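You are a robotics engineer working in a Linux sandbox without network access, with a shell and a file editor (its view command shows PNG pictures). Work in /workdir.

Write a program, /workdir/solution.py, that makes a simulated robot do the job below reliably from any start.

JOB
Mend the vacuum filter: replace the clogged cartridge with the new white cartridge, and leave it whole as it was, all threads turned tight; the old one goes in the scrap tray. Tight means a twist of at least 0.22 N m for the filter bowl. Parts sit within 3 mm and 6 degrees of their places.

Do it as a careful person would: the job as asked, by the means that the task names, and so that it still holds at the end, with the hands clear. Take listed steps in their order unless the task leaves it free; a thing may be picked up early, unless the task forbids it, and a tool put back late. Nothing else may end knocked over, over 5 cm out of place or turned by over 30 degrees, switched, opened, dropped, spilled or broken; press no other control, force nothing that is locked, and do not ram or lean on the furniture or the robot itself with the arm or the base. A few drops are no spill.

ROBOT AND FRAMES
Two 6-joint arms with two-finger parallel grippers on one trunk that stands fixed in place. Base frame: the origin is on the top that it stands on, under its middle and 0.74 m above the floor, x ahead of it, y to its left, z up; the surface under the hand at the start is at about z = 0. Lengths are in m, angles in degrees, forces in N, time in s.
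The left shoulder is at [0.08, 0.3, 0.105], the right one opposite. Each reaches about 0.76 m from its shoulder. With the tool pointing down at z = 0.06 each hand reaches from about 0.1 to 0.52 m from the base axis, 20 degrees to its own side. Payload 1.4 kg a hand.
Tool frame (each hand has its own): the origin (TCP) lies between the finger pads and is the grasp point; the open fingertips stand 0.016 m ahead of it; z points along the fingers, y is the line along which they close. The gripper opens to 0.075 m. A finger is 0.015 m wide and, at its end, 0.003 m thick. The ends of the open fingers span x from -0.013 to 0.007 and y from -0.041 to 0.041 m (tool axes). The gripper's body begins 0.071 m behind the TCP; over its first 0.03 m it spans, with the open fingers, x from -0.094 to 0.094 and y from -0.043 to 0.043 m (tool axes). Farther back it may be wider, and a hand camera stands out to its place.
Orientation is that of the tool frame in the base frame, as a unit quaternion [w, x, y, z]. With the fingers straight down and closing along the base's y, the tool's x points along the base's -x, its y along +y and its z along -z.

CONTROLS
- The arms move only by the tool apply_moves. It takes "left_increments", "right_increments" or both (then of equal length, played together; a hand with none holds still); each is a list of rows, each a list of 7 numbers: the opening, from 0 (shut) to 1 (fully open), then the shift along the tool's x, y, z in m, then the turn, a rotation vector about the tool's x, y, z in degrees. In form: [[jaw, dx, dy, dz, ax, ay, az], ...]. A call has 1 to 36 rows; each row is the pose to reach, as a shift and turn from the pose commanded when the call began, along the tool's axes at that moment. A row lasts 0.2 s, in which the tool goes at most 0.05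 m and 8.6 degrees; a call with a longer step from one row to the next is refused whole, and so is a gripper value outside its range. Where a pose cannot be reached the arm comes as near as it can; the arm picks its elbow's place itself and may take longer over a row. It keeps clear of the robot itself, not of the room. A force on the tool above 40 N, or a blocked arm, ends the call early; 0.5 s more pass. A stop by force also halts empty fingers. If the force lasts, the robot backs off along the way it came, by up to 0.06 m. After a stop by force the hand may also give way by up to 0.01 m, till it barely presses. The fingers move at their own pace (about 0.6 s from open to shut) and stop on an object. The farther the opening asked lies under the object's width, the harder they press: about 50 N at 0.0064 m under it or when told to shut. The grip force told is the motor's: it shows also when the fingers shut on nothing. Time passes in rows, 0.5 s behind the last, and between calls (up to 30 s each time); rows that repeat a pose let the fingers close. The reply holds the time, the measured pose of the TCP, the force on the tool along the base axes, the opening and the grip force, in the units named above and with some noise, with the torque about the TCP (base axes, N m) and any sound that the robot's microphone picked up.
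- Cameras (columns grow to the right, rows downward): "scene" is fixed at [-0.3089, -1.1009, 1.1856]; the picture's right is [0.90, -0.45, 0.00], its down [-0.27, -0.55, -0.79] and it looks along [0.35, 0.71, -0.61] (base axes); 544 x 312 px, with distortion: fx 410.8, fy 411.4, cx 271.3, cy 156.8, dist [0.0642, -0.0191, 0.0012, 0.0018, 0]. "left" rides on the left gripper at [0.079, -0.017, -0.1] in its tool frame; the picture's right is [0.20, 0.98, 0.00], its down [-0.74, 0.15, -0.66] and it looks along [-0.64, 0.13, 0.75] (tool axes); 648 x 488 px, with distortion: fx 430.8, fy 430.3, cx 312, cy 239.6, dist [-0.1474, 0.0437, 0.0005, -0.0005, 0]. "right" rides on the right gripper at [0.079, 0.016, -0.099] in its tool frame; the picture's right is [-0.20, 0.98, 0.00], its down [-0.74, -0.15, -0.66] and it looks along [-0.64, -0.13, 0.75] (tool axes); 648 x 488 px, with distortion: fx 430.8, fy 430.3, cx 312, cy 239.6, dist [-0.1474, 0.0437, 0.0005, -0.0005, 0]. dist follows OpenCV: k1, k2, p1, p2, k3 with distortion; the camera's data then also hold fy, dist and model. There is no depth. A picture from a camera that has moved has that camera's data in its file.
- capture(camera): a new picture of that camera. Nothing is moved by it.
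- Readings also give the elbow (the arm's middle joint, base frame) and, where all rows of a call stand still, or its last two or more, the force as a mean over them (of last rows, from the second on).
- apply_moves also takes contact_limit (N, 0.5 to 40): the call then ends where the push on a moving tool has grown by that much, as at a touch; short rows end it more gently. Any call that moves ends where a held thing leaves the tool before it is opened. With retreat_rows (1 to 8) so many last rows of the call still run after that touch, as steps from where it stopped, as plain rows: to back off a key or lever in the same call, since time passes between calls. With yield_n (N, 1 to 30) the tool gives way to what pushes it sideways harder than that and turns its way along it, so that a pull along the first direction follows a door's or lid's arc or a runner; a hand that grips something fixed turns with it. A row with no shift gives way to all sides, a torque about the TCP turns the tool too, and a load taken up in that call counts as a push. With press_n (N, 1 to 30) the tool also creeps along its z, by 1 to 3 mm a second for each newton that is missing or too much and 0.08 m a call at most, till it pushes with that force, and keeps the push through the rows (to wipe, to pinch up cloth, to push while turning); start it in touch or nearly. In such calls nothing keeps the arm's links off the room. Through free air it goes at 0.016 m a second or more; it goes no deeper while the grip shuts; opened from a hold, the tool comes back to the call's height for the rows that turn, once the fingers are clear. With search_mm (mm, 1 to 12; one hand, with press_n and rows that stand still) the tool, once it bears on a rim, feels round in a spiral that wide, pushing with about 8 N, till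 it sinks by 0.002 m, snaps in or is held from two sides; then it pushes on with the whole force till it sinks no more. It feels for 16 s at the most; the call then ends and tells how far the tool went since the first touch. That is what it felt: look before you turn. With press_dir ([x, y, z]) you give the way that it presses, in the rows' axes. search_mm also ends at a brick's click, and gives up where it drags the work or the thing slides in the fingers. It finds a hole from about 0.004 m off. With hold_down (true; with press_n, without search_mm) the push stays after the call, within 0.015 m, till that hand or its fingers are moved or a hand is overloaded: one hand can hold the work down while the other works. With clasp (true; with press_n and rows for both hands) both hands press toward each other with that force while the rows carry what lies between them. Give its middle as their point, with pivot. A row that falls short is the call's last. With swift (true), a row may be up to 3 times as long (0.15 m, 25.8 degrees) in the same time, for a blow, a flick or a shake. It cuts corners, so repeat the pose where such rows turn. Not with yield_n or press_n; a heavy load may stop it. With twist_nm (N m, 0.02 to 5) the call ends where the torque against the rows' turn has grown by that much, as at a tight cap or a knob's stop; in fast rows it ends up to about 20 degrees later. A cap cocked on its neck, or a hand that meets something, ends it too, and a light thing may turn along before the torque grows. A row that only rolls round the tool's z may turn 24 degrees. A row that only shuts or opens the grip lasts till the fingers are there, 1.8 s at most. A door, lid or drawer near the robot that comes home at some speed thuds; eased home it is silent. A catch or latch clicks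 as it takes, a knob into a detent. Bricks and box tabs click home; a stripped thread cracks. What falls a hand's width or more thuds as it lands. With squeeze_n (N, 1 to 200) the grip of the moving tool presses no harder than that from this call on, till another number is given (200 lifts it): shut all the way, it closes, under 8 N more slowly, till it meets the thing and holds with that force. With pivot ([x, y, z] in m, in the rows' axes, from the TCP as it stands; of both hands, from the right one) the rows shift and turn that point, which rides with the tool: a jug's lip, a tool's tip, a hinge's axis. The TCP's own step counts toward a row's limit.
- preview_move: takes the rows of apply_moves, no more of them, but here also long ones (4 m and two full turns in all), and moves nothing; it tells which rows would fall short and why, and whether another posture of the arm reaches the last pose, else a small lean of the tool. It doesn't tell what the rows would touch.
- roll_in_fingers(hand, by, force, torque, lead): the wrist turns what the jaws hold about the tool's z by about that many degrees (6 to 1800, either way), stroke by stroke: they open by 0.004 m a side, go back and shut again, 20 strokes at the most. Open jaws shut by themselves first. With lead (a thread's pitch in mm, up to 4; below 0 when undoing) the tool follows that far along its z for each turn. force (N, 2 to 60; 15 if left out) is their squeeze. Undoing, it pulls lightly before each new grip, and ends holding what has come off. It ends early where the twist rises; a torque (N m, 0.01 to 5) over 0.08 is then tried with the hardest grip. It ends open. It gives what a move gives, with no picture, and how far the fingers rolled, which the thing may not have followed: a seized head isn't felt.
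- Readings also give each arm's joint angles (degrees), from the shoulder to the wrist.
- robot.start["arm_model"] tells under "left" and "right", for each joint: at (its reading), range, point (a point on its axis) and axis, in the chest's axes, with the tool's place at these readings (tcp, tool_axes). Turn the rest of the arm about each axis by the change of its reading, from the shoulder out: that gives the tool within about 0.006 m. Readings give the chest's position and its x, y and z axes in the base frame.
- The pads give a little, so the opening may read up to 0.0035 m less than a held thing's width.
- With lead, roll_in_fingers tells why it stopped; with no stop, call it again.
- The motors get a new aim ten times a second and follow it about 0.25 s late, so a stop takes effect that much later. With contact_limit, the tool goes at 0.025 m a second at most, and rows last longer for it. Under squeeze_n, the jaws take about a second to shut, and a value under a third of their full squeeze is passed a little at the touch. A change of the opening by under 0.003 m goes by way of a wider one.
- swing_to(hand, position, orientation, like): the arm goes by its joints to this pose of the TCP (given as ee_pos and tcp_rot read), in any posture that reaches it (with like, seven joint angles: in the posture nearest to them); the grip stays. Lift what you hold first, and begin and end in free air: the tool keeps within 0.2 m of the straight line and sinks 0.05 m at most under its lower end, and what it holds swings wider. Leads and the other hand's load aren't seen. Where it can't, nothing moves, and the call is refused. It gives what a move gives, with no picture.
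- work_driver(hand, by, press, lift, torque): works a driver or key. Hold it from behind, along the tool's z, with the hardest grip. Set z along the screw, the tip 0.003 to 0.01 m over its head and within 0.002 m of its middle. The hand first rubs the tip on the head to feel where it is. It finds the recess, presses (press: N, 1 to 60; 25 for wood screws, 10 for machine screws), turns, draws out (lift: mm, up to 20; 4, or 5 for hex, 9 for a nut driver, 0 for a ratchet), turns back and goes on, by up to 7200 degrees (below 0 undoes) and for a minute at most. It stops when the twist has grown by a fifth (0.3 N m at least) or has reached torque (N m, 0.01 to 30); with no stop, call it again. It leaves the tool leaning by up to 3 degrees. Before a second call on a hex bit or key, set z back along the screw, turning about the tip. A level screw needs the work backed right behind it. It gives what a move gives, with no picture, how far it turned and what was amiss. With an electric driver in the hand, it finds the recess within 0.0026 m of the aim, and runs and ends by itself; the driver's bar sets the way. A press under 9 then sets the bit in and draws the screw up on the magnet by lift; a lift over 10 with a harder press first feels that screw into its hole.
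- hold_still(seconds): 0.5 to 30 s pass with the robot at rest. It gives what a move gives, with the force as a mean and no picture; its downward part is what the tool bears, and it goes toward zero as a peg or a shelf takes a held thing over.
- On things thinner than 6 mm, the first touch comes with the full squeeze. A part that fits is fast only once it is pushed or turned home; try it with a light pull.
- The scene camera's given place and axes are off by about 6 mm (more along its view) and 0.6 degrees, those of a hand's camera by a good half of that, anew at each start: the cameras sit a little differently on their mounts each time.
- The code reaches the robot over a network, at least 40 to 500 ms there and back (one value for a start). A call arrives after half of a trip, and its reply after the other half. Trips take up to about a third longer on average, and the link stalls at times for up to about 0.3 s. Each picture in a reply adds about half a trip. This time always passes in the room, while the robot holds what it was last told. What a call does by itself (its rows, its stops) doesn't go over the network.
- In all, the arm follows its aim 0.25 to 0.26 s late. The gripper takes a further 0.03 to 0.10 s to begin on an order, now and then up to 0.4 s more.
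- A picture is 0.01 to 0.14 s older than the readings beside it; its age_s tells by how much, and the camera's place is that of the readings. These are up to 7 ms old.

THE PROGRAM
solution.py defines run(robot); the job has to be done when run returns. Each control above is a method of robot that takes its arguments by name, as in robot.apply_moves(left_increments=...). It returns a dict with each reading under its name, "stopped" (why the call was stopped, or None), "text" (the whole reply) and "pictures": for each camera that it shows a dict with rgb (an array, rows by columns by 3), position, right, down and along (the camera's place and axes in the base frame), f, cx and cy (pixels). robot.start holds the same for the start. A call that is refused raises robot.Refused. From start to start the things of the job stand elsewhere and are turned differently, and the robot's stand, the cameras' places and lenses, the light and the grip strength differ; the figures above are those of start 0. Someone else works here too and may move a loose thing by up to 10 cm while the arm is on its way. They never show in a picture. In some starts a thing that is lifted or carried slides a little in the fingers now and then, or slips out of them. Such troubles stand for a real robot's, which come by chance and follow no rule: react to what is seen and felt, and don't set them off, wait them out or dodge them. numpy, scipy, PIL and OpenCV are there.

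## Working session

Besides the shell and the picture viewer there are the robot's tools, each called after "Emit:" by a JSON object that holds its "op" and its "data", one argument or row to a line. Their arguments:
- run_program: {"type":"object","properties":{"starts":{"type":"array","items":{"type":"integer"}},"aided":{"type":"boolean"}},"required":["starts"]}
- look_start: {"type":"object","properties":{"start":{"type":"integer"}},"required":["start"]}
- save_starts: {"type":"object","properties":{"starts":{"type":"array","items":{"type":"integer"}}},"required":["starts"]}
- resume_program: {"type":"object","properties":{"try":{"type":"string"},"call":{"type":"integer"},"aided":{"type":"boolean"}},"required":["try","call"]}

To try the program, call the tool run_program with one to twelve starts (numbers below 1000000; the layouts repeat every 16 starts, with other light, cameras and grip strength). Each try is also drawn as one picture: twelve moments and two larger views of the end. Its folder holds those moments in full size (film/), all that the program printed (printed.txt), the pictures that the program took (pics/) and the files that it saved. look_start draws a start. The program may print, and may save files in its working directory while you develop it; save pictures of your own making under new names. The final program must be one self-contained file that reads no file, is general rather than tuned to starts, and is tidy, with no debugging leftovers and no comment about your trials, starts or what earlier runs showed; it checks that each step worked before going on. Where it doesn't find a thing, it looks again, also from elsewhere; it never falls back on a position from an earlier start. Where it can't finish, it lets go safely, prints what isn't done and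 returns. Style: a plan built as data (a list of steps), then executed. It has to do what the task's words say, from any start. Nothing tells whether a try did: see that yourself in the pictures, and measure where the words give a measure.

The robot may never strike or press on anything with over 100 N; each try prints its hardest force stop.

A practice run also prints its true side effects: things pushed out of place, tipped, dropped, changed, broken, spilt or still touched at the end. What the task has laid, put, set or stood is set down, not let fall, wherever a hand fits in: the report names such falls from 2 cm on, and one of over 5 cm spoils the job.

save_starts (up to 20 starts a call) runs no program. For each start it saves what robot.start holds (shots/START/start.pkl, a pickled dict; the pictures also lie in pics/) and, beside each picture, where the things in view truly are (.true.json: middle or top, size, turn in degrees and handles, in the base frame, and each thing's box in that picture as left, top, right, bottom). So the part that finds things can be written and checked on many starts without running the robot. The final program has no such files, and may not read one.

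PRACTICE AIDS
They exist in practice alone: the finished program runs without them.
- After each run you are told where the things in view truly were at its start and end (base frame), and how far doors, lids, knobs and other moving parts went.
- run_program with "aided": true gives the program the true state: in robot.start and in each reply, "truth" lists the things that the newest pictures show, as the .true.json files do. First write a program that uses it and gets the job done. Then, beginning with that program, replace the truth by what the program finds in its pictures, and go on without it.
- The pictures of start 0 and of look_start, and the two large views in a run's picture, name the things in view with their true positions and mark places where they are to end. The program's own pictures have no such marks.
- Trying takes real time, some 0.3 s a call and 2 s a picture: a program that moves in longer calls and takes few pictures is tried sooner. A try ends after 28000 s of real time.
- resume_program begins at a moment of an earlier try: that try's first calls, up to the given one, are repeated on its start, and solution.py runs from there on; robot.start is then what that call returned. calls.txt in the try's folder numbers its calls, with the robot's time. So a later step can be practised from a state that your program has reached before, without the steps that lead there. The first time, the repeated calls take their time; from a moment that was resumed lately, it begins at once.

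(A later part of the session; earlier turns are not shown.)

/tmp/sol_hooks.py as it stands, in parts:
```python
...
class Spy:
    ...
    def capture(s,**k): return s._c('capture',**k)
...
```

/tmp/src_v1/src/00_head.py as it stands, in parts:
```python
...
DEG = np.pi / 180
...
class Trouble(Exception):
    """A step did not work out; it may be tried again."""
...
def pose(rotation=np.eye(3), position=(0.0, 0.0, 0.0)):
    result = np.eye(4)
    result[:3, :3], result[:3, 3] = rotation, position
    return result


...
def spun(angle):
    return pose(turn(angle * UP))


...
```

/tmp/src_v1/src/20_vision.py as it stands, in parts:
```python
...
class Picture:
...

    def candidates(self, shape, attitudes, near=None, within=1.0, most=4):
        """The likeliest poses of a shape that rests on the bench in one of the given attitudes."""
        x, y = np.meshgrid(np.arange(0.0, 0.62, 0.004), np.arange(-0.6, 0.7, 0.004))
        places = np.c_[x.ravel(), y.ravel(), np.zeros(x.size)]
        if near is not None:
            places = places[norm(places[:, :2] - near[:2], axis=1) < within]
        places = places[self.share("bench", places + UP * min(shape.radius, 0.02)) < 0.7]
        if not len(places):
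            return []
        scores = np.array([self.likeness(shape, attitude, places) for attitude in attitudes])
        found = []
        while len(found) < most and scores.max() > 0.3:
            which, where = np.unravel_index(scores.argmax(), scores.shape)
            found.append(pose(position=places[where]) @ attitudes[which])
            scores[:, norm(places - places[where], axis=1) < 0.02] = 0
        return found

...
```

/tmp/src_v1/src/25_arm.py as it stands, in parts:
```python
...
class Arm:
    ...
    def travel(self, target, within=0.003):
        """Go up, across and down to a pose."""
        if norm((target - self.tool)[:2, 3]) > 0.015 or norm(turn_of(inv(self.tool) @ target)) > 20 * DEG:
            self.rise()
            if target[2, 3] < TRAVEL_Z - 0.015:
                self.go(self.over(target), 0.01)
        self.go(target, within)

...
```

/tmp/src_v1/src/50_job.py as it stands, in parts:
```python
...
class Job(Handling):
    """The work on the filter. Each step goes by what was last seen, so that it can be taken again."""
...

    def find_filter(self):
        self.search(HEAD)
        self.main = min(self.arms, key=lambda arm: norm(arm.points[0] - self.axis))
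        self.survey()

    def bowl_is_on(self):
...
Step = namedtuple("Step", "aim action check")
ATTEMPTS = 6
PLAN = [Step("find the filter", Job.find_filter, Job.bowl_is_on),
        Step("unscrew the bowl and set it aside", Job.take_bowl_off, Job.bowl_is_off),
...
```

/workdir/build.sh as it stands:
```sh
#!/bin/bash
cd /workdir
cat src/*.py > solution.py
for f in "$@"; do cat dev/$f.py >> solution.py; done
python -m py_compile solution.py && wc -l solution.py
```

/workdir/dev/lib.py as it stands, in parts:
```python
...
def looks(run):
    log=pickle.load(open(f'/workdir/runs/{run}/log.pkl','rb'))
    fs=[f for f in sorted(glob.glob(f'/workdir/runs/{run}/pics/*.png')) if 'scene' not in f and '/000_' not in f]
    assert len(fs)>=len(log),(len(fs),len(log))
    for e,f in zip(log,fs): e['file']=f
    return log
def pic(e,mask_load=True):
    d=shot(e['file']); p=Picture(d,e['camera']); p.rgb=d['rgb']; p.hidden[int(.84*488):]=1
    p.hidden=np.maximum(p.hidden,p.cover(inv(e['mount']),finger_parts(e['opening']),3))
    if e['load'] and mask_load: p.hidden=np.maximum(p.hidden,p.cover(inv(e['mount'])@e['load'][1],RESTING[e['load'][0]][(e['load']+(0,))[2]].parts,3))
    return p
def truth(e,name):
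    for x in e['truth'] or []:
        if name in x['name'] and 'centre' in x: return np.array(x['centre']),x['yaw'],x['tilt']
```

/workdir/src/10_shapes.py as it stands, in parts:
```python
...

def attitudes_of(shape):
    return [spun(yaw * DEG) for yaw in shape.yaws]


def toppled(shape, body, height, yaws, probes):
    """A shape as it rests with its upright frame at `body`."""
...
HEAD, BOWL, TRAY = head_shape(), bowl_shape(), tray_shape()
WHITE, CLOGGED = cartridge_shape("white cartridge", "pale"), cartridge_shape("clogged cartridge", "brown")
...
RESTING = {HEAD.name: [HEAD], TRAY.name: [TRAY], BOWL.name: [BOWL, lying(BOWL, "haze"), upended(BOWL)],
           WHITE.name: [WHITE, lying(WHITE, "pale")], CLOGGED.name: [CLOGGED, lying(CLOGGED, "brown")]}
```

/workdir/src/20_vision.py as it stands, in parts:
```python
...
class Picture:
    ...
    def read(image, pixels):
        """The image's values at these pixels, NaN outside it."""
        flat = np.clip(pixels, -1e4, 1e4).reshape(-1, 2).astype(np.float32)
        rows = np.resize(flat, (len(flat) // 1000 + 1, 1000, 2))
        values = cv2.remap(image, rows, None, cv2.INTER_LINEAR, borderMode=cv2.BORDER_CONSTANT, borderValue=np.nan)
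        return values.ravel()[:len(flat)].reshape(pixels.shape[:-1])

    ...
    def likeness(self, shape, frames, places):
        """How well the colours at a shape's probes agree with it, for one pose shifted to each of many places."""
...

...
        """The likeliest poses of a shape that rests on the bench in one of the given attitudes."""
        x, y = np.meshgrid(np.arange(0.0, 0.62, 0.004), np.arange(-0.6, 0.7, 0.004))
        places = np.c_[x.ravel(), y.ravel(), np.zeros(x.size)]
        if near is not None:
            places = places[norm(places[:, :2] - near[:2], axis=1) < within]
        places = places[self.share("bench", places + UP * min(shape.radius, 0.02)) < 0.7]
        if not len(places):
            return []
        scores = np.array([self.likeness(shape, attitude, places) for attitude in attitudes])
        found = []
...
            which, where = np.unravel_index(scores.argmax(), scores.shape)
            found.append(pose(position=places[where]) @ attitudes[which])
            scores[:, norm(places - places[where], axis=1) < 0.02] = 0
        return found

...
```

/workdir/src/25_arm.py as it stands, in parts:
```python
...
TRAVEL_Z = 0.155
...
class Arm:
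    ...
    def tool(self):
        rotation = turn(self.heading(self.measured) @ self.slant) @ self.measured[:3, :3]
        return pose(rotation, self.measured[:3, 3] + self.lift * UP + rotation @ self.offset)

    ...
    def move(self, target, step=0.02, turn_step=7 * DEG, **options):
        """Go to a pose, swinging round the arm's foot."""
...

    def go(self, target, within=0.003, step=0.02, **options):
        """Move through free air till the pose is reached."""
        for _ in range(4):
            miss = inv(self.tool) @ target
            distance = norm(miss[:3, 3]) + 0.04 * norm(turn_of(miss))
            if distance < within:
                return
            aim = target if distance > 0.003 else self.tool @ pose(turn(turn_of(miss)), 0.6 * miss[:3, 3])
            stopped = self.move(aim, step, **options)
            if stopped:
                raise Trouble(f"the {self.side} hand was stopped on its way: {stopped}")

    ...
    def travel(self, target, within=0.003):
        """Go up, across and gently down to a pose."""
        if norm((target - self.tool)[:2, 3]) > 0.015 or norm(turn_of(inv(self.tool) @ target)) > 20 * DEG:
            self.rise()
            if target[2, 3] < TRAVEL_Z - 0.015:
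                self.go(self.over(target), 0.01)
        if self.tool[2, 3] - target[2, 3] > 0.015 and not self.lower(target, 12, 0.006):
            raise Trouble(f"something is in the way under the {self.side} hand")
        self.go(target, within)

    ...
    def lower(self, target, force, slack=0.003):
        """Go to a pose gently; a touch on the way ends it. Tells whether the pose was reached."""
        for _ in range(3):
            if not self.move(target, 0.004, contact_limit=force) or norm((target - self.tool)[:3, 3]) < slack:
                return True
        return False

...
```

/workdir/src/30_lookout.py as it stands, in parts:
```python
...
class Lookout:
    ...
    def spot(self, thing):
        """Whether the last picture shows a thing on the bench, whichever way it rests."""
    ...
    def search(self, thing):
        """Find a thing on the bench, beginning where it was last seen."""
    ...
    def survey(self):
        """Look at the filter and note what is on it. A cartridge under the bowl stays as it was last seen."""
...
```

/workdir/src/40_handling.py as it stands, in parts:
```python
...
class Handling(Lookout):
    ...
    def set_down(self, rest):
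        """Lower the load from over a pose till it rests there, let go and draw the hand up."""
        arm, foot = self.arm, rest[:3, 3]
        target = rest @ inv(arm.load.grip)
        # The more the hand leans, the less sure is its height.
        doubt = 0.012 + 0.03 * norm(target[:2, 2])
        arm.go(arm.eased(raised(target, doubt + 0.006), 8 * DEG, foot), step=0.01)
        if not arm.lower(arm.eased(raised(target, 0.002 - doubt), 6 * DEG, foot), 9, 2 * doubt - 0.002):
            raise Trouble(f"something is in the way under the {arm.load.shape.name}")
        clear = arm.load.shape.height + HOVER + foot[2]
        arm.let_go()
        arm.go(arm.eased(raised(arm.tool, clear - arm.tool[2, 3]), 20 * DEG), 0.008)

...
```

```bash
cd /workdir && python3 - <<'EOF'
def sub(f,a,b):
    s=open(f).read(); assert s.count(a)==1,(f,a,s.count(a)); open(f,'w').write(s.replace(a,b))
sub('src/25_arm.py','''        """Go up, across and gently down to a pose."""
''','''        """Go up, across and down to a pose."""
''')
sub('src/25_arm.py','''        if self.tool[2, 3] - target[2, 3] > 0.015 and not self.lower(target, 12, 0.006):
            raise Trouble(f"something is in the way under the {self.side} hand")
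''','')
sub('src/25_arm.py','''    def go(self, target, within=0.003, step=0.02, **options):
        """Move through free air till the pose is reached."""
''','''    def go(self, target, within=0.003, step=0.02):
        """Move through free air till the pose is reached; on the way down, feel for what may be in the way."""
        if target[2, 3] < min(self.tool[2, 3], TRAVEL_Z) - 0.01 and not self.lower(target, 12, 0.006):
            raise Trouble(f"something is in the way under the {self.side} hand")
''')
sub('src/25_arm.py','''stopped = self.move(aim, step, **options)''','''stopped = self.move(aim, step)''')
sub('src/40_handling.py',''', 8 * DEG, foot), step=0.01)''',''', 8 * DEG, foot))''')
sub('src/50_job.py','''    def find_filter(self):
        self.search(HEAD)
        self.main = min(self.arms, key=lambda arm: norm(arm.points[0] - self.axis))
        self.survey()
''','''    def find_things(self):
        self.search(HEAD)
        self.main = min(self.arms, key=lambda arm: norm(arm.points[0] - self.axis))
        self.survey()
        for thing in (TRAY, WHITE):
            if thing.name not in self.seen:
                self.search(thing)
''')
sub('src/50_job.py','''Step("find the filter", Job.find_filter,''','''Step("find the filter, the scrap tray and the white cartridge", Job.find_things,''')
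EOF
grep -n "\.go(" src/*.py | grep "=" | grep -v "def go" ; cat > dev/t25.py <<'EOF'
src=open('/workdir/dev/t23.py').read().split("if __name__")[0]; exec(src)
def one(run):
    L=looks(run); job=Job(Fake); out=[]
    for e in L:
        if e['tool'][2,3]<0.145: continue
        try: job.picture=pic(e)
        except Exception: continue
        for thing in (WHITE,BOWL,CLOGGED,TRAY):
            c=[(s,g) for s in RESTING[thing.name] for g in job.picture.candidates(s,attitudes_of(s),most=1,least=0.6)]
            if c and not job.spot(thing):
                s,g=c[0]; t=truth(e,thing.name.split()[0]); out.append((e['file'],thing.name[:5],g[:2,3],job.picture.likeness(s,g,np.zeros((1,3)))[0],t and t[0]))
    return out
runs=[f.split('/')[3] for f in sorted(glob.glob('/workdir/runs/02[35]*/log.pkl'))][::2]
with mp.Pool(2) as P: R=sum(P.map(one,runs,1),[])
pickle.dump(R,open('/tmp/hints.pkl','wb'))
from collections import Counter
print(len(runs),sum(1 for r in runs for e in looks(r) if e['tool'][2,3]>=.145),Counter(r[1] for r in R))
np.set_printoptions(precision=2)
for n in ('white','bowl','clogg','scrap'):
    X=np.array([[*r[2],r[3]] for r in R if r[1]==n]).reshape(-1,3)
    if len(X): print(n,'x',np.percentile(X[:,0],[0,50,90,100]),'y',np.percentile(X[:,1],[0,50,100]),'score',np.percentile(X[:,2],[10,50,90]), 'x>.45:',(X[:,0]>.45).sum())
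EOF
time python3 dev/t25.py
```

```text
6 115 Counter({'bowl': 86, 'white': 85, 'scrap': 18, 'clogg': 16})
white x [0.03 0.44 0.51 0.55] y [-0.33  0.18  0.5 ] score [0.63 0.69 0.78] x>.45: 39
bowl x [0.16 0.35 0.47 0.57] y [-0.26  0.16  0.56] score [0.61 0.65 0.77] x>.45: 12
clogg x [0.33 0.35 0.54 0.57] y [-0.54  0.1   0.2 ] score [0.66 0.7  0.79] x>.45: 3
scrap x [0.28 0.31 0.34 0.36] y [0.25 0.34 0.38] score [0.62 0.64 0.68] x>.45: 0
real	1m35.728s
user	2m58.973s
sys	0m0.218s
```

```bash
cd /workdir && cp /tmp/src_v1/30_lookout.py src/30_lookout.py && python3 - <<'EOF'
def sub(f,a,b):
    s=open(f).read(); assert s.count(a)==1,(f,a,s.count(a)); open(f,'w').write(s.replace(a,b))
sub('src/10_shapes.py','''def attitudes_of(shape):
    return [spun(yaw * DEG) for yaw in shape.yaws]


''','')
sub('src/20_vision.py','''within=1.0, most=4, least=0.3):''','''within=1.0, most=4):''')
sub('src/20_vision.py','''scores.max() > least:''','''scores.max() > 0.3:''')
EOF
diff -r /tmp/src_v1 src; awk 'length>120' src/*.py; cat dev/mk.sh dev/drop.py; ./build.sh hooks
```

```text
diff -r /tmp/src_v1/00_head.py src/00_head.py
7a8
> from itertools import product
11a13
> from scipy.spatial import ConvexHull
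43a46,53
> def raised(frame, height):
>     return pose(position=height * UP) @ frame
> 
> 
> def spun(angle):
>     return pose(turn(angle * UP))
> 
> 
60,63d69
< 
< 
< def wrapped(angle):
<     return (angle + np.pi) % (2 * np.pi) - np.pi
diff -r /tmp/src_v1/10_shapes.py src/10_shapes.py
6,7c6,10
< # Probes are points that show a certain colour class wherever the shape is seen from.
< Shape = namedtuple("Shape", "name parts probes radius height")
---
> # A shape is a thing in one of the ways that it can rest. Probes are points that show a certain colour class wherever
> # it is seen from; `yaws` are the turns at which it looks different; `body` is the thing's upright frame within it;
> # `held` are the parts to go by when it is in the hand, if they differ.
> Shape = namedtuple("Shape", "name parts probes radius height yaws body held", defaults=([0], np.eye(4), None))
> Placed = namedtuple("Placed", "shape pose")
37c40
<     return Shape("filter", parts, probes, 0.1, SPIGOT_Z)
---
>     return Shape("filter", parts, probes, 0.1, SPIGOT_Z, range(0, 360, 12))
40a44
>     """A pleated tube between two dark caps."""
42,44c46,48
<     parts = [Part(cylinder(0.0178, 0.0004, 0.0054), DARK),
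<              Part(cylinder(0.0178, 0.0446, 0.0478), DARK + (("red", 0.08),) * (colour == "brown"), "all"),
<              Part(cylinder(0.0172, 0.0054, 0.0446), ON_BENCH)]
---
>     foot = Part(cylinder(0.0178, 0.0004, 0.0054), DARK)
>     top = Part(cylinder(0.0178, 0.0446, 0.0478), DARK + (("red", 0.08),) if colour == "brown" else DARK, "all")
>     pleats = Part(cylinder(0.0172, 0.0054, 0.0446), ON_BENCH)
47c51,55
<     return Shape(name, parts, [("dark", circle(0.012, height, 8)), (colour, body), ("bench", around)], radius, height)
---
>     probes = [("dark", circle(0.012, height, 8)), (colour, body), ("bench", around)]
>     # Over the dark boss the foot's own outline is lost, but the lower end of clean pleats stands out.
>     held = [foot._replace(cues=ON_BENCH + (("light", 0.4),)), top, pleats,
>             Part(circle(0.0172, 0.0055), (("filled", -0.3),), "near")]
>     return Shape(name, [foot, top, pleats], probes, radius, height, held=held if colour == "pale" else None)
62a71
>     """A square tray. Toward their foot its walls mirror the bench, and only a tinge of their red is left."""
65,66c74,75
<     return Shape("scrap tray", [Part(rounded(0.0465, 0.0465, corner), (("red", -0.15),))],
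<                  [("red", floor), ("bench", circle(0.088, 0.018, 12))], 0.075, 0.035)
---
>     return Shape("scrap tray", [Part(rounded(0.0465, 0.0465, corner), (("red", -0.15), ("tinge", -0.08)))],
>                  [("red", floor), ("bench", circle(0.088, 0.018, 12))], 0.075, 0.035, range(0, 90, 15))
78a88,128
> def hand_points(opening):
>     """Points all over the fingers, the front of the gripper's body and the camera, in the tool frame."""
>     fingers = [np.linspace(corners[:, None], corners[None], 5).reshape(-1, 3) for corners, *_ in finger_parts(opening)]
>     x, y = np.meshgrid(np.linspace(-0.094, 0.094, 13), np.linspace(-0.08, 0.08, 11))
>     body = np.c_[x.ravel(), y.ravel(), np.full(x.size, -0.071)]
>     return np.unique(np.vstack([*fingers, body, circle(0.025, -0.09, 8) + [0.08, 0, 0]]).round(4), axis=0)
> 
> 
> def gap_to(placed, points):
>     """How near the points come to a thing; below zero where they are inside it."""
>     local = carried(inv(placed.pose), points)
>     walls = [ConvexHull(np.vstack([part.corners, part.corners - 0.001 * UP])).equations for part in placed.shape.parts]
>     return min((local @ wall[:, :3].T + wall[:, 3]).max(axis=1).min() for wall in walls)
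> 
> 
> def attitudes_of(shape):
>     return [spun(yaw * DEG) for yaw in shape.yaws]
> 
> 
> def toppled(shape, body, height, yaws, probes):
>     """A shape as it rests with its upright frame at `body`."""
>     parts = [part._replace(corners=carried(body, part.corners)) for part in shape.parts
>              if part.seen in ("clear", "all")]
>     return Shape(shape.name, parts, probes, shape.radius, height, yaws, body)
> 
> 
> def lying(shape, colour):
>     """A round thing on its side, its top toward x."""
>     half, radius = shape.height / 2, shape.radius
>     body = pose(turn([0, 90 * DEG, 0]), [-half, 0, radius])
>     middle = np.array([[x * half, y * radius, 1.6 * radius] for x in (-0.4, 0, 0.4) for y in (-0.5, 0, 0.5)])
>     around = np.array([[x, y, radius] for x in (-half, 0, half) for y in (-radius - 0.012, radius + 0.012)])
>     end = carried(body, circle(0.8 * radius, 0.002, 10))
>     return toppled(shape, body, 2 * radius, range(0, 360, 15), [(colour, middle), ("bench", around), ("dark", end)])
> 
> 
> def upended(shape):
>     body = pose(DOWN, shape.height * UP)
>     return toppled(shape, body, shape.height, [0], [(colour, carried(body, probes)) for colour, probes in shape.probes])
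> 
> 
81c131,133
< 
---
> # The ways in which each thing can rest; each is a quarter turn farther from upright than the one before it.
> RESTING = {HEAD.name: [HEAD], TRAY.name: [TRAY], BOWL.name: [BOWL, lying(BOWL, "haze"), upended(BOWL)],
>            WHITE.name: [WHITE, lying(WHITE, "pale")], CLOGGED.name: [CLOGGED, lying(CLOGGED, "brown")]}
diff -r /tmp/src_v1/20_vision.py src/20_vision.py
5a6,9
> def merit_of(match):
>     return match.share * match.count
> 
> 
33,35c37,40
<         near = np.ones((5, 5), np.uint8)
<         self.maps = {"light": light, "green": (green - (red + blue) / 2) / 0.12,
<                      "blue": (blue - red) / 0.8, "red": (red - green) / 0.7}
---
>         near, disc = np.ones((5, 5), np.uint8), cv2.getStructuringElement(cv2.MORPH_ELLIPSE, (25, 25))
>         self.maps = {"light": light, "green": (green - (red + blue) / 2) / 0.12, "blue": (blue - red) / 0.8,
>                      "red": (red - green) / 0.7, "tinge": np.minimum((red - green) / 0.7, 0.2),
>                      "filled": cv2.morphologyEx(light, cv2.MORPH_CLOSE, disc)}
52c57
<         skew = np.concatenate([2 * p1 * x * y + p2 * 2 * x * x + p2 * r2, 2 * p2 * x * y + p1 * 2 * y * y + p1 * r2], -1)
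---
>         skew = np.concatenate([2 * p1 * x * y + p2 * (2 * x * x + r2), 2 * p2 * x * y + p1 * (2 * y * y + r2)], -1)
97,98c102
<         grid = (pixels[:, None] + normals[:, None] * at[:, None])[None] + np.array([-1, 0, 1])[:, None, None, None] \
<             * sideways[None, :, None]
---
>         grid = np.array([(pixels + side * sideways)[:, None] + normals[:, None] * at[:, None] for side in (-1, 0, 1)])
159c163,164
<             score = score * (0.05 + np.nansum(shown, axis=1) / (0.5 * len(probes) + 0.5 * np.isfinite(shown).sum(axis=1)))
---
>             in_sight = np.isfinite(shown).sum(axis=1)
>             score = score * (0.05 + 2 * np.nansum(shown, axis=1) / (len(probes) + in_sight))
162c167
<     def candidates(self, shape, attitudes, near=None, within=1.0, most=4):
---
>     def candidates(self, shape, attitudes, near=None, within=1.0, most=4, least=0.3):
173c178
<         while len(found) < most and scores.max() > 0.3:
---
>         while len(found) < most and scores.max() > least:
180,181c185,186
<         """The pose of a shape that rests on the bench, or None."""
<         doubt = [0.01, 0.01, 0.01, 3 * DEG, 3 * DEG, 8 * DEG if len(attitudes) > 1 else 1e-4]
---
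>         """The match of a shape that rests on the bench, or None."""
>         doubt = [0.01, 0.01, 0.01, 3 * DEG, 3 * DEG, 8 * DEG if len(shape.yaws) > 1 else 1e-4]
185c190
<         return max(matches, key=lambda match: match.share * match.count).pose if matches else None
---
>         return max(matches, key=merit_of, default=None)
diff -r /tmp/src_v1/25_arm.py src/25_arm.py
5a6,7
> FINGER_ROOM = 0.018
> SQUEEZE_N = 30
12,13c14,15
<     def __init__(self, robot, side):
<         self.robot, self.side = robot, side
---
>     def __init__(self, robot, side, seen):
>         self.robot, self.side, self.seen = robot, side, seen
66,67c68,69
<     def reaches(self, tool, margin=2 * DEG):
<         """Whether the joints can bring the tool to a pose with some room to spare."""
---
>     def wrist_at(self, tool, margin=2 * DEG):
>         """Points along the wrist with the tool at a pose; None if the joints do not get there with room to spare."""
81c83,84
<                 return True
---
>                 motor = points[-2] + np.outer([-0.04, 0.0, 0.03], axes[-2])
>                 return np.vstack([points[-3], motor, points[-1], points[-1] - 0.04 * axes[-1]])
85c88,107
<         return False
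---
>         return None
> 
>     def reaches(self, tool, margin=2 * DEG):
>         return self.wrist_at(tool, margin) is not None
> 
>     def row(self, origin, target):
>         change = inv(origin) @ target
>         return [float(value) for value in (self.jaw, *change[:3, 3], *(turn_of(change) / DEG))]
> 
>     def send(self, control, rows, **options):
>         try:
>             return control(**{f"{self.side}_increments": rows}, **options)
>         except self.robot.Refused as refusal:
>             raise Trouble(f"a move was refused: {refusal}") from refusal
> 
>     def keeps_clear(self, tool):
>         """Whether the preview has the hand clear of the robot itself, even a little nearer to the arm's foot."""
>         nearer = self.as_read(self.pose_at(self.place_of(tool) - [0, 0.008, 0, 0, 0, 0]))
>         text = self.send(self.robot.preview_move, [self.row(self.measured, nearer)])["text"]
>         return "no clear posture" not in text or "other arm" in text
94,95c116,117
<                 rows.append([self.jaw, *(inv(origin) @ last)[:3, 3], *(turn_of(inv(origin) @ last) / DEG)])
<             reply = self.robot.apply_moves(**{f"{self.side}_increments": np.array(rows).tolist()}, **options)
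---
>                 rows.append(self.row(origin, last))
>             reply = self.send(self.robot.apply_moves, rows, **options)
96a119,121
>             if self.load is not None and (self.opening < 2 * self.load.shape.radius - 0.006
>                                           or "left the tool" in (reply["stopped"] or "")):
>                 raise Trouble(f"the {self.unload().name} has slipped out of the fingers")
112,113c137,140
<     def go(self, target, within=0.003, step=0.02, **options):
<         """Move through free air till the pose is reached."""
---
>     def go(self, target, within=0.003, step=0.02):
>         """Move through free air till the pose is reached; on the way down, feel for what may be in the way."""
>         if target[2, 3] < min(self.tool[2, 3], TRAVEL_Z) - 0.01 and not self.lower(target, 12, 0.006):
>             raise Trouble(f"something is in the way under the {self.side} hand")
120c147
<             stopped = self.move(aim, step, **options)
---
>             stopped = self.move(aim, step)
123a151,160
>     def eased(self, tool, most_lean, pivot=None):
>         """The pose, leant outward about a point no farther than the arm needs in order to reach it."""
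>         pivot = tool[:3, 3] if pivot is None else pivot
>         across = np.cross(unit((pivot - self.points[0]) * [1, 1, 0]), UP)
>         for lean in np.arange(0, most_lean + 1e-6, DEG):
>             leaning = pose(turn(across * lean), pivot - turn(across * lean) @ pivot) @ tool
>             if self.reaches(leaning, DEG):
>                 return leaning
>         raise Trouble(f"the {self.side} arm does not reach that far")
> 
125c162
<         """The pose at travelling height over another one, leaning as little as the arm allows."""
---
>         """The pose at travelling height over another one."""
127,131c164
<         for lean in np.arange(0, 46, 3) * DEG:
<             above = self.pose_at([place[0], place[1], TRAVEL_Z, 0, -lean, place[5]])
<             if self.reaches(above):
<                 return above
<         return None
---
>         return self.eased(self.pose_at([place[0], place[1], TRAVEL_Z, 0, 0, place[5]]), 45 * DEG)
135,136c168
<             above = self.over(self.tool)
<             self.go(pose(position=(TRAVEL_Z - self.tool[2, 3]) * UP) @ self.tool if above is None else above, 0.008)
---
>             self.go(self.over(self.tool), 0.008)
149a182,187
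>     def unload(self):
>         """Note where the load has left the hand. Returns its shape."""
>         (shape, grip), self.load = self.load, None
>         self.seen[shape.name] = Placed(shape, self.tool @ grip)
>         return shape
> 
152,161c190,198
<         sight = unit(np.array([-0.5, -self.mount[1, 3] * 4, 1.0]))
<         for lean in np.arange(0, 31, 6) * DEG:
<             for roll in np.array([0, 35, -35, 70, -70, 100, -100]) * DEG:
<                 tool = self.posture([point[0], point[1], TRAVEL_Z], roll, lean)
<                 for _ in range(4):
<                     eye, ray = (tool @ self.mount)[:3, 3], tool[:3, :3] @ sight
<                     miss = point - eye - ray * (point[2] - eye[2]) / ray[2]
<                     tool = self.posture(tool[:3, 3] + miss, roll, lean)
<                 if norm(miss) < 0.015 and self.place_of(tool)[1] > 0.14 and self.reaches(tool):
<                     return tool
---
>         for ahead, lean, roll in product((0.5, 0.3), range(0, 31, 6), (0, 35, -35, 70, -70, 100, -100)):
>             sight = np.array([-ahead, -self.mount[1, 3] * 4, 1.0])
>             tool = self.posture([point[0], point[1], TRAVEL_Z], roll * DEG, lean * DEG)
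>             for _ in range(5):
>                 eye, ray = (tool @ self.mount)[:3, 3], tool[:3, :3] @ sight
>                 miss = point - eye - ray * (point[2] - eye[2]) / ray[2]
>                 tool = self.posture(tool[:3, 3] + 0.8 * miss, roll * DEG, lean * DEG)
>             if norm(miss) < 0.015 and self.place_of(tool)[1] > 0.11 and self.reaches(tool):
>                 return tool
172,173c209,210
<             if match.count * match.share > self.mount_merit:
<                 self.mount, self.mount_merit = inv(match.pose) @ self.given_mount, match.count * match.share
---
>             if merit_of(match) > self.mount_merit:
>                 self.mount, self.mount_merit = inv(match.pose) @ self.given_mount, merit_of(match)
182a220
>         """Find how the load sits in the fingers, in which it may have slid down."""
185,187c223,226
<         best = picture.fit(shape.parts, self.tool @ grip, doubt, 12, masked=False)
<         self.load = Load(shape, inv(self.tool) @ best.pose)
<         return best
---
>         best = max((picture.fit(shape.held or shape.parts, raised(self.tool @ grip, -slide), doubt, 12, masked=False)
>                     for slide in (0.0, 0.005, 0.01, 0.015)), key=merit_of)
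>         if best.share > 0.3:
>             self.load = Load(shape, inv(self.tool) @ best.pose)
189,190c228,229
<     def level(self, picture, found, height):
<         """Put the readings right by a thing that is known to stand upright at a height. Returns its pose."""
---
>     def level(self, picture, found):
>         """Put the readings right by a shape that is known to rest on the bench. Returns its pose."""
194c233
<         lift = (height - (change @ found)[2, 3]) * UP
---
>         lift = -(change @ found)[2, 3]
196,198c235,237
<         self.lift += lift[2]
<         picture.camera = pose(position=lift) @ change @ picture.camera
<         return pose(position=lift) @ change @ found
---
>         self.lift += lift
>         picture.camera = raised(change, lift) @ picture.camera
>         return raised(change, lift) @ found
200,201c239,240
<     def holding(self, grip, foot, roll, most_lean=0.0):
<         """The tool's pose that has a thing, gripped so, as upright as the arm allows; None if it leans too much."""
---
>     def holding(self, grip, foot, roll):
>         """The tool's pose that has a shape, gripped so, upright on a point."""
204,210c243,257
<         across = np.cross(unit((foot - self.points[0]) * [1, 1, 0]), UP)
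<         for lean in np.arange(0, most_lean + 1e-6, DEG):
<             leaning = turn(across * lean) @ rotation
<             tool = pose(leaning, foot - leaning @ grip[:3, 3])
<             if self.reaches(tool, DEG):
<                 return tool
<         return None
---
>         return pose(rotation, foot - rotation @ grip[:3, 3])
> 
>     def lower(self, target, force, slack=0.003):
>         """Go to a pose gently; a touch on the way ends it. Tells whether the pose was reached."""
>         for _ in range(3):
>             if not self.move(target, 0.004, contact_limit=force) or norm((target - self.tool)[:3, 3]) < slack:
>                 return True
>         return False
> 
>     def shut_on(self, shape, grip):
>         self.set_jaw(0, squeeze_n=SQUEEZE_N)
>         if abs(self.opening - 2 * shape.radius + 0.0015) > 0.004:
>             self.set_jaw(2 * shape.radius + FINGER_ROOM)
>             raise Trouble(f"the fingers did not close on the {shape.name}")
>         self.load = Load(shape, grip)
211a259,260
>     def let_go(self):
>         self.set_jaw(2 * self.unload().radius + FINGER_ROOM)
Only in /tmp/src_v1: 30_job.py
Only in src: 30_lookout.py
Only in src: 40_handling.py
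Only in src: 50_job.py
Only in /tmp/src_v1: src
#!/bin/bash
# mk.sh "{1:(2,20)}" seed
cd /workdir; sed "s/__STEPS__/$1/; s/__SEED__/${2:-0}/" dev/drop.py > dev/drop_.py; ./build.sh hooks drop_

# ---- practice drops: open the fingers in mid carry
DROP_STEPS=__STEPS__
_play=Arm.play; _co2=carry_out; _st={'left':None,'rng':None}
def carry_out(job,step):
    if _st['rng'] is None: _st['rng']=np.random.default_rng(int(np.asarray(job.arm.robot.start['pictures']['left']['rgb']).sum())+__SEED__)
    i=PLAN.index(step); _st['left']=int(_st['rng'].integers(*DROP_STEPS[i])) if i in DROP_STEPS else None; _st['job']=job
    return _co2(job,step)
def play(self,poses,**o):
    job=_st.get('job')
    if self.load is not None and _st['left'] is not None and not o:
        foot=(self.tool@self.load.grip)[:3,3]
        if norm((foot-job.axis)[:2])>.01 or foot[2]>.08:
            if len(poses)>_st['left']:
                n=_st['left']; _st['left']=None
                if n: _play(self,poses[:n])
                print('PRACTICE DROP',self.load.shape.name,(self.tool@self.load.grip)[:3,3]*1000)
                w=(self.opening+.005)/.075
                self.robot.apply_moves(**{self.side+'_increments':[[w,0,0,0,0,0,0]]})
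                self.robot.apply_moves(**{self.side+'_increments':[[0,0,0,0,0,0,0]]})
                return _play(self,[self.tool])
            _st['left']-=len(poses)
    return _play(self,poses,**o)
Arm.play=play
1337 solution.pycp: cannot stat '/tmp/src_v1/30_lookout.py': No such file or directory
```

Emit:
{"op": "run_program", "data": {
  "starts": [200012,180006,9,10]
}}

```text
start 200012: the program ran to its end; ended at 478 s after 215 calls; force stops 0; side effects: none; picture: runs/039_start200012/film.png
truly, at the start (base frame, m): white cartridge middle [0.198, 0.068, 0.024], turned 115.0 degrees; filter bowl middle [0.32, 0.2, 0.074], turned -90.0 degrees; clogged cartridge middle [0.32, 0.2, 0.076], turned -90.0 degrees; scrap tray top [0.28, 0.372, 0.004], turned -116.0 degrees; scrap tray middle [0.28, 0.372, 0.018], turned -116.0 degrees; leaflet middle [0.563, 0.173, 0.133], turned -87.0 degrees; red cap middle [0.31, 0.495, 0.008], turned -180.0 degrees; blue plug middle [0.37, 0.554, 0.008], turned -90.0 degrees; suction cup pack middle [0.18, -0.16, 0.018], turned -80.0 degrees; blue lead middle [0.254, 0.598, 0.003]; blue plug middle [0.37, 0.642, 0.008], turned -90.0 degrees
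truly, at the end (base frame, m): white cartridge middle [0.32, 0.2, 0.076], turned 171.0 degrees; filter bowl middle [0.32, 0.2, 0.074], turned -69.0 degrees; clogged cartridge middle [0.279, 0.373, 0.028], turned -55.0 degrees; scrap tray top [0.28, 0.372, 0.004], turned -116.0 degrees; scrap tray middle [0.28, 0.372, 0.018], turned -116.0 degrees; suction cup pack middle [0.18, -0.16, 0.018], turned -80.0 degrees; leaflet middle [0.563, 0.173, 0.133], turned -87.0 degrees; red cap middle [0.31, 0.495, 0.008], turned -180.0 degrees; blue plug middle [0.37, 0.554, 0.008], turned -90.0 degrees; blue lead middle [0.254, 0.598, 0.003]
['The filter is mended.'] leant 0

start 180006: the program ran to its end; ended at 441 s after 210 calls; force stops 0; side effects: none; picture: runs/039_start180006/film.png
truly, at the start (base frame, m): white cartridge middle [0.426, 0.01, 0.024], turned 121.0 degrees; filter bowl middle [0.32, 0.2, 0.074], turned -90.0 degrees; clogged cartridge middle [0.32, 0.2, 0.076], turned -90.0 degrees; scrap tray top [0.266, 0.339, 0.004], turned -100.0 degrees; scrap tray middle [0.266, 0.339, 0.018], turned -100.0 degrees; leaflet middle [0.593, 0.27, 0.133], turned -92.0 degrees; red cap middle [0.31, 0.495, 0.008], turned -180.0 degrees; suction cup pack middle [0.18, -0.16, 0.018], turned -80.0 degrees; blue plug middle [0.37, 0.554, 0.008], turned -90.0 degrees; blue lead middle [0.254, 0.598, 0.003]; blue plug middle [0.37, 0.642, 0.008], turned -90.0 degrees
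truly, at the end (base frame, m): white cartridge middle [0.32, 0.2, 0.076], turned 19.0 degrees; filter bowl middle [0.32, 0.2, 0.074], turned -44.0 degrees; clogged cartridge middle [0.264, 0.339, 0.028], turned -61.0 degrees; scrap tray top [0.266, 0.339, 0.004], turned -100.0 degrees; scrap tray middle [0.266, 0.339, 0.018], turned -100.0 degrees; suction cup pack middle [0.18, -0.16, 0.018], turned -80.0 degrees; red cap middle [0.31, 0.495, 0.008], turned -180.0 degrees; leaflet middle [0.593, 0.27, 0.133], turned -92.0 degrees; blue lead middle [0.254, 0.598, 0.003]
['The filter is mended.'] leant 0

start 9: the program ran to its end; ended at 446 s after 226 calls; force stops 0; side effects: none; picture: runs/039_start9/film.png
truly, at the start (base frame, m): white cartridge middle [0.374, 0.172, 0.024], turned 102.0 degrees; filter bowl middle [0.27, 0.15, 0.074], turned -90.0 degrees; clogged cartridge middle [0.27, 0.15, 0.076], turned -90.0 degrees; scrap tray top [0.235, 0.338, 0.004], turned -88.0 degrees; scrap tray middle [0.235, 0.338, 0.018], turned -88.0 degrees; leaflet middle [0.519, 0.118, 0.133], turned -92.0 degrees; red cap middle [0.26, 0.445, 0.008], turned -180.0 degrees; blue plug middle [0.32, 0.504, 0.008], turned -90.0 degrees; suction cup pack middle [0.13, -0.21, 0.018], turned -80.0 degrees; blue plug middle [0.32, 0.592, 0.008], turned -90.0 degrees; blue lead middle [0.204, 0.548, 0.003]; black plug middle [0.32, 0.64, 0.008], turned -90.0 degrees; black lead middle [0.204, 0.684, 0.003]
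truly, at the end (base frame, m): white cartridge middle [0.27, 0.15, 0.076], turned 168.0 degrees; filter bowl middle [0.27, 0.15, 0.074], turned -26.0 degrees; clogged cartridge middle [0.234, 0.338, 0.028], turned -39.0 degrees; scrap tray top [0.235, 0.338, 0.004], turned -88.0 degrees; scrap tray middle [0.235, 0.338, 0.018], turned -88.0 degrees; leaflet middle [0.519, 0.118, 0.133], turned -92.0 degrees; suction cup pack middle [0.13, -0.21, 0.018], turned -80.0 degrees; red cap middle [0.26, 0.445, 0.008], turned -180.0 degrees; blue plug middle [0.32, 0.504, 0.008], turned -90.0 degrees; blue lead middle [0.204, 0.548, 0.003]
['the bowl is no longer where it was', 'The filter is mended.'] leant 0

start 10: the program ran to its end; ended at 513 s after 267 calls; force stops 0; side effects: none; picture: runs/039_start10/film.png
truly, at the start (base frame, m): white cartridge middle [0.344, -0.152, 0.024], turned -100.0 degrees; filter bowl middle [0.32, 0.1, 0.074], turned -90.0 degrees; clogged cartridge middle [0.32, 0.1, 0.076], turned -90.0 degrees; scrap tray top [0.289, 0.266, 0.004], turned -77.0 degrees; scrap tray middle [0.289, 0.266, 0.018], turned -77.0 degrees; red cap middle [0.31, 0.395, 0.008], turned -180.0 degrees; blue plug middle [0.37, 0.454, 0.008], turned -90.0 degrees; leaflet middle [0.522, 0.066, 0.133], turned -96.0 degrees; blue plug middle [0.37, 0.542, 0.008], turned -90.0 degrees; blue lead middle [0.254, 0.498, 0.003]; black plug middle [0.37, 0.59, 0.008], turned -90.0 degrees; black lead middle [0.254, 0.634, 0.003]
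truly, at the end (base frame, m): white cartridge middle [0.32, 0.1, 0.076], turned -63.0 degrees; filter bowl middle [0.32, 0.1, 0.074], turned -100.0 degrees; clogged cartridge middle [0.288, 0.266, 0.028], turned -61.0 degrees; scrap tray top [0.289, 0.266, 0.004], turned -77.0 degrees; scrap tray middle [0.289, 0.266, 0.018], turned -77.0 degrees; leaflet middle [0.522, 0.066, 0.133], turned -96.0 degrees; red cap middle [0.31, 0.395, 0.008], turned -180.0 degrees; blue plug middle [0.37, 0.454, 0.008], turned -90.0 degrees; blue lead middle [0.254, 0.498, 0.003]
['the bowl is no longer where it was', 'The filter is mended.'] leant 0
```

```bash
cd /workdir && cat /tmp/src_v1/src/*.py | md5sum && rm -rf /tmp/src_cand1 && cp -r /tmp/src_v1/src /tmp/src_cand1 && cp /tmp/src_cand1/30_lookout.py src/30_lookout.py && python3 - <<'EOF'
def sub(f,a,b):
    s=open(f).read(); assert s.count(a)==1,(f,a,s.count(a)); open(f,'w').write(s.replace(a,b))
sub('src/10_shapes.py','''def attitudes_of(shape):
    return [spun(yaw * DEG) for yaw in shape.yaws]


''','')
sub('src/20_vision.py','''within=1.0, most=4, least=0.3):''','''within=1.0, most=4):''')
sub('src/20_vision.py','''scores.max() > least:''','''scores.max() > 0.3:''')
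EOF
diff -r /tmp/src_cand1 src | grep -c '^[<>]'; grep -c "look_closer\|attitudes_of\|least" src/*.py | tr '\n' ' '; awk 'length>120' src/*.py
echo; for r in runs/039*; do echo $r cl12: $(grep -c "contact_limit': 12" $r/log.txt) stopped: $(grep "contact_limit': 12" $r/log.txt | grep -c "stopped in"); done; grep -h "contact_limit': 12" runs/039*/log.txt | grep "stopped in" | sed "s/  */ /g" | cut -c1-210 | head -20
```

```text
76cd10b4029419b34ebc82d35e243b36  -
43
src/00_head.py:0 src/10_shapes.py:0 src/20_vision.py:0 src/25_arm.py:0 src/30_lookout.py:0 src/40_handling.py:0 src/50_job.py:0 
runs/039_start10 cl12: 30 stopped: 0
runs/039_start180006 cl12: 21 stopped: 0
runs/039_start200012 cl12: 19 stopped: 0
runs/039_start9 cl12: 23 stopped: 0
```

```bash
cd /workdir && head -24 dev/tight.py; cat > dev/mid.py <<'EOF'

# ---- take up the job from the middle
_run3=run
class Mid:
    def __init__(s,r):
        s.r=r; s.Refused=r.Refused; s.start=dict(r.start)
        pics={k:r.capture(camera=k)['pictures'][k] for k in ('left','right')}
        s.start['pictures']=pics
    def __getattr__(s,n): return getattr(s.r,n)
def run(robot):
    global PLAN
    PLAN=[Step('head',Job.find_things,lambda job:job.survey() or True)]+PLAN[3:]
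    _run3(Mid(robot))
EOF
./build.sh hooks mid
```

```text
import pickle
class Wrap:
    def __init__(s, r):
        s.r=r; s.Refused=r.Refused; s.start=dict(r.start)
        if 'arm_model' not in s.start: s.start['arm_model']=pickle.load(open('/workdir/shots/0/start.pkl','rb'))['arm_model']
        s.start['pictures']={k:r.capture(camera=k)['pictures'][k] for k in ('left','right')}
    def __getattr__(s,n): return getattr(s.r,n)
def run(robot):
    job=Job(Wrap(robot)); job.find_filter(); arm=job.arm; h=BOWL_Z+0.003
    job.straddle(BOWL,h); job.centre_wrist(h); job.grip_on_filter(BOWL,h,-30*DEG)
    T=[]
    for i in range(34):
        arm.play([arm.tool@spun(-2*DEG)]*2); T.append((round(job.roll()/DEG),round(float(arm.torque[2]),2)))
    t=np.abs([x[1] for x in T])
    print(' '.join('%d:%.2f'%x for x in T)); print('breakaway %.2f (mean of 3 highest) free %.2f'%(np.sort(t)[-3:].mean(),t[-8:].mean()))
1339 solution.py
```

Emit:
{"op": "resume_program", "data": {
  "try": "036_start180006",
  "call": 105
}}

```text
start 180006: the program ran to its end; ended at 530 s after 160 calls; force stops 0; side effects: none; picture: runs/040_start180006/film.png
truly, at the start (base frame, m): white cartridge middle [0.426, 0.01, 0.024], turned 121.0 degrees; filter bowl middle [0.32, 0.2, 0.074], turned -90.0 degrees; clogged cartridge middle [0.32, 0.2, 0.076], turned -90.0 degrees; scrap tray top [0.266, 0.339, 0.004], turned -100.0 degrees; scrap tray middle [0.266, 0.339, 0.018], turned -100.0 degrees; leaflet middle [0.593, 0.27, 0.133], turned -92.0 degrees; red cap middle [0.31, 0.495, 0.008], turned -180.0 degrees; suction cup pack middle [0.18, -0.16, 0.018], turned -80.0 degrees; blue plug middle [0.37, 0.554, 0.008], turned -90.0 degrees; blue lead middle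 [0.254, 0.598, 0.003]; blue plug middle [0.37, 0.642, 0.008], turned -90.0 degrees
truly, at the end (base frame, m): white cartridge middle [0.32, 0.2, 0.076], turned -64.0 degrees; filter bowl middle [0.32, 0.2, 0.074], turned -163.0 degrees; clogged cartridge middle [0.267, 0.338, 0.028], turned -60.0 degrees; scrap tray top [0.266, 0.339, 0.004], turned -100.0 degrees; scrap tray middle [0.266, 0.339, 0.018], turned -100.0 degrees; red cap middle [0.31, 0.495, 0.008], turned -180.0 degrees; leaflet middle [0.593, 0.27, 0.133], turned -92.0 degrees; blue lead middle [0.254, 0.598, 0.003]
['The filter is mended.'] leant 0
```

```bash
cd /workdir && grep -h "best_grasp\|STEP\|stopped in\|hover" runs/040_start180006/log.txt | sed "s/  */ /g" | cut -c1-150 | head -24; for r in runs/039_start9 runs/039_start10; do grep -h "best_grasp" $r/log.txt | sed "s/  */ /g" | cut -c1-120; done
```

```text
 STEP head
 STEP fit the white cartridge
 best_grasp left lean 0 most 0.45 None
 best_grasp right lean 0 most 0.45 None
 best_grasp left lean 42 most 0.45 None
 best_grasp right lean 42 most 0.45 cost 0.28 place [ 32.1 468.4 30. -41.4 -7.3 100. ]
 best_grasp right lean 0 most 0.45 None
 best_grasp right lean 42 most 0.45 cost 0.18 place [ 31.5 456.6 30. -41.4 -7.3 100. ]
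 hover [310. -10. 0.] [ 49.2 382.8 79.2 41. -7.8 -100.4]
 #47 r t301 19r j0.00 [-46.3 -0.1 50.3] [ 0.2 0.2 -0.1] {'contact_limit': 9} p [309.8 -8. 35.6] F [-3.1, -1.5, -0.5] Tz -0.02 w34.4 q4 59 q6 74 stoppe
 best_grasp left lean 0 most 0.45 cost 0.04 place [-50.9 387.3 30. 0. -0. 40. ]
 #71 l t346 10r j0.00 [-0.2 1.9 33. ] [-0.3 0.3 -0.3] {'contact_limit': 9} p [318.7 199.9 83.3] F [-2.0, 1.6, 0.3] Tz -0.02 w34.1 q4 68 q6 -1 stopped 
 #73 l t348 2r j0.00 [-0.1 0.2 6. ] [-0. 0. 0.] {'contact_limit': 15} p [318.6 199.8 82.8] F [-3.1, 1.6, -0.3] Tz -0.01 w34.1 q4 68 q6 -1 stopped in r
 STEP set the bowl on its thread
 best_grasp left lean 0 most 0.45 cost 0.12 place [-54.5 256.9 36. 0. -0. 40. ]
 #100 l t386 6r j0.00 [ 0.1 0.1 18.8] [0.1 0.1 0. ] {'contact_limit': 9} p [320.7 199.8 83.4] F [-3.0, 0.7, -0.3] Tz 0.02 w51.9 q4 68 q6 -1 stopped in
 STEP screw the bowl tight
 #145 l t515 34r j0.00 [-1.6 0.1 0.8] [ -0. -0.2 160.1] {'press_n': 4, 'twist_nm': 0.3} p [321.7 198.2 76.8] F [-4.3, 2.4, 0.0] Tz -0.15 w50.9 q4 65 q
 best_grasp left lean 0 most 0.45 cost 0.27 place [-21.4 340.2 30. 0. -0. -80. ]
 best_grasp left lean 0 most 0.45 cost 0.10 place [-67.4 291.3 36. 0. -0. -40. ]
 best_grasp left lean 0 most 0.45 cost 0.35 place [ -57.3 215.4 36. 0. -0. -120. ]
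 best_grasp left lean 0 most 0.45 None
 best_grasp right lean 0 most 0.45 cost 0.04 place [ 27.7 324.5 30. 0. -0. -80. ]
 best_grasp right lean 0 most 0.45 cost 0.10 place [ 29.9 324.6 30. 0. -0. 60. ]
 best_grasp left lean 0 most 0.45 cost 0.04 place [-56.5 424.1 30. 0. -0. -80. ]
 best_grasp left lean 0 most 0.45 cost 0.13 place [-67.6 291.2 36. 0. -0. -60. ]
 best_grasp left lean 0 most 0.45 cost 0.15 place [-61.1 361.8 36. 0. -0. -40. ]
```

```bash
cd /workdir && dev/mk.sh "{1:(3,30),3:(3,25)}" 5
```

```text
1350 solution.py
```

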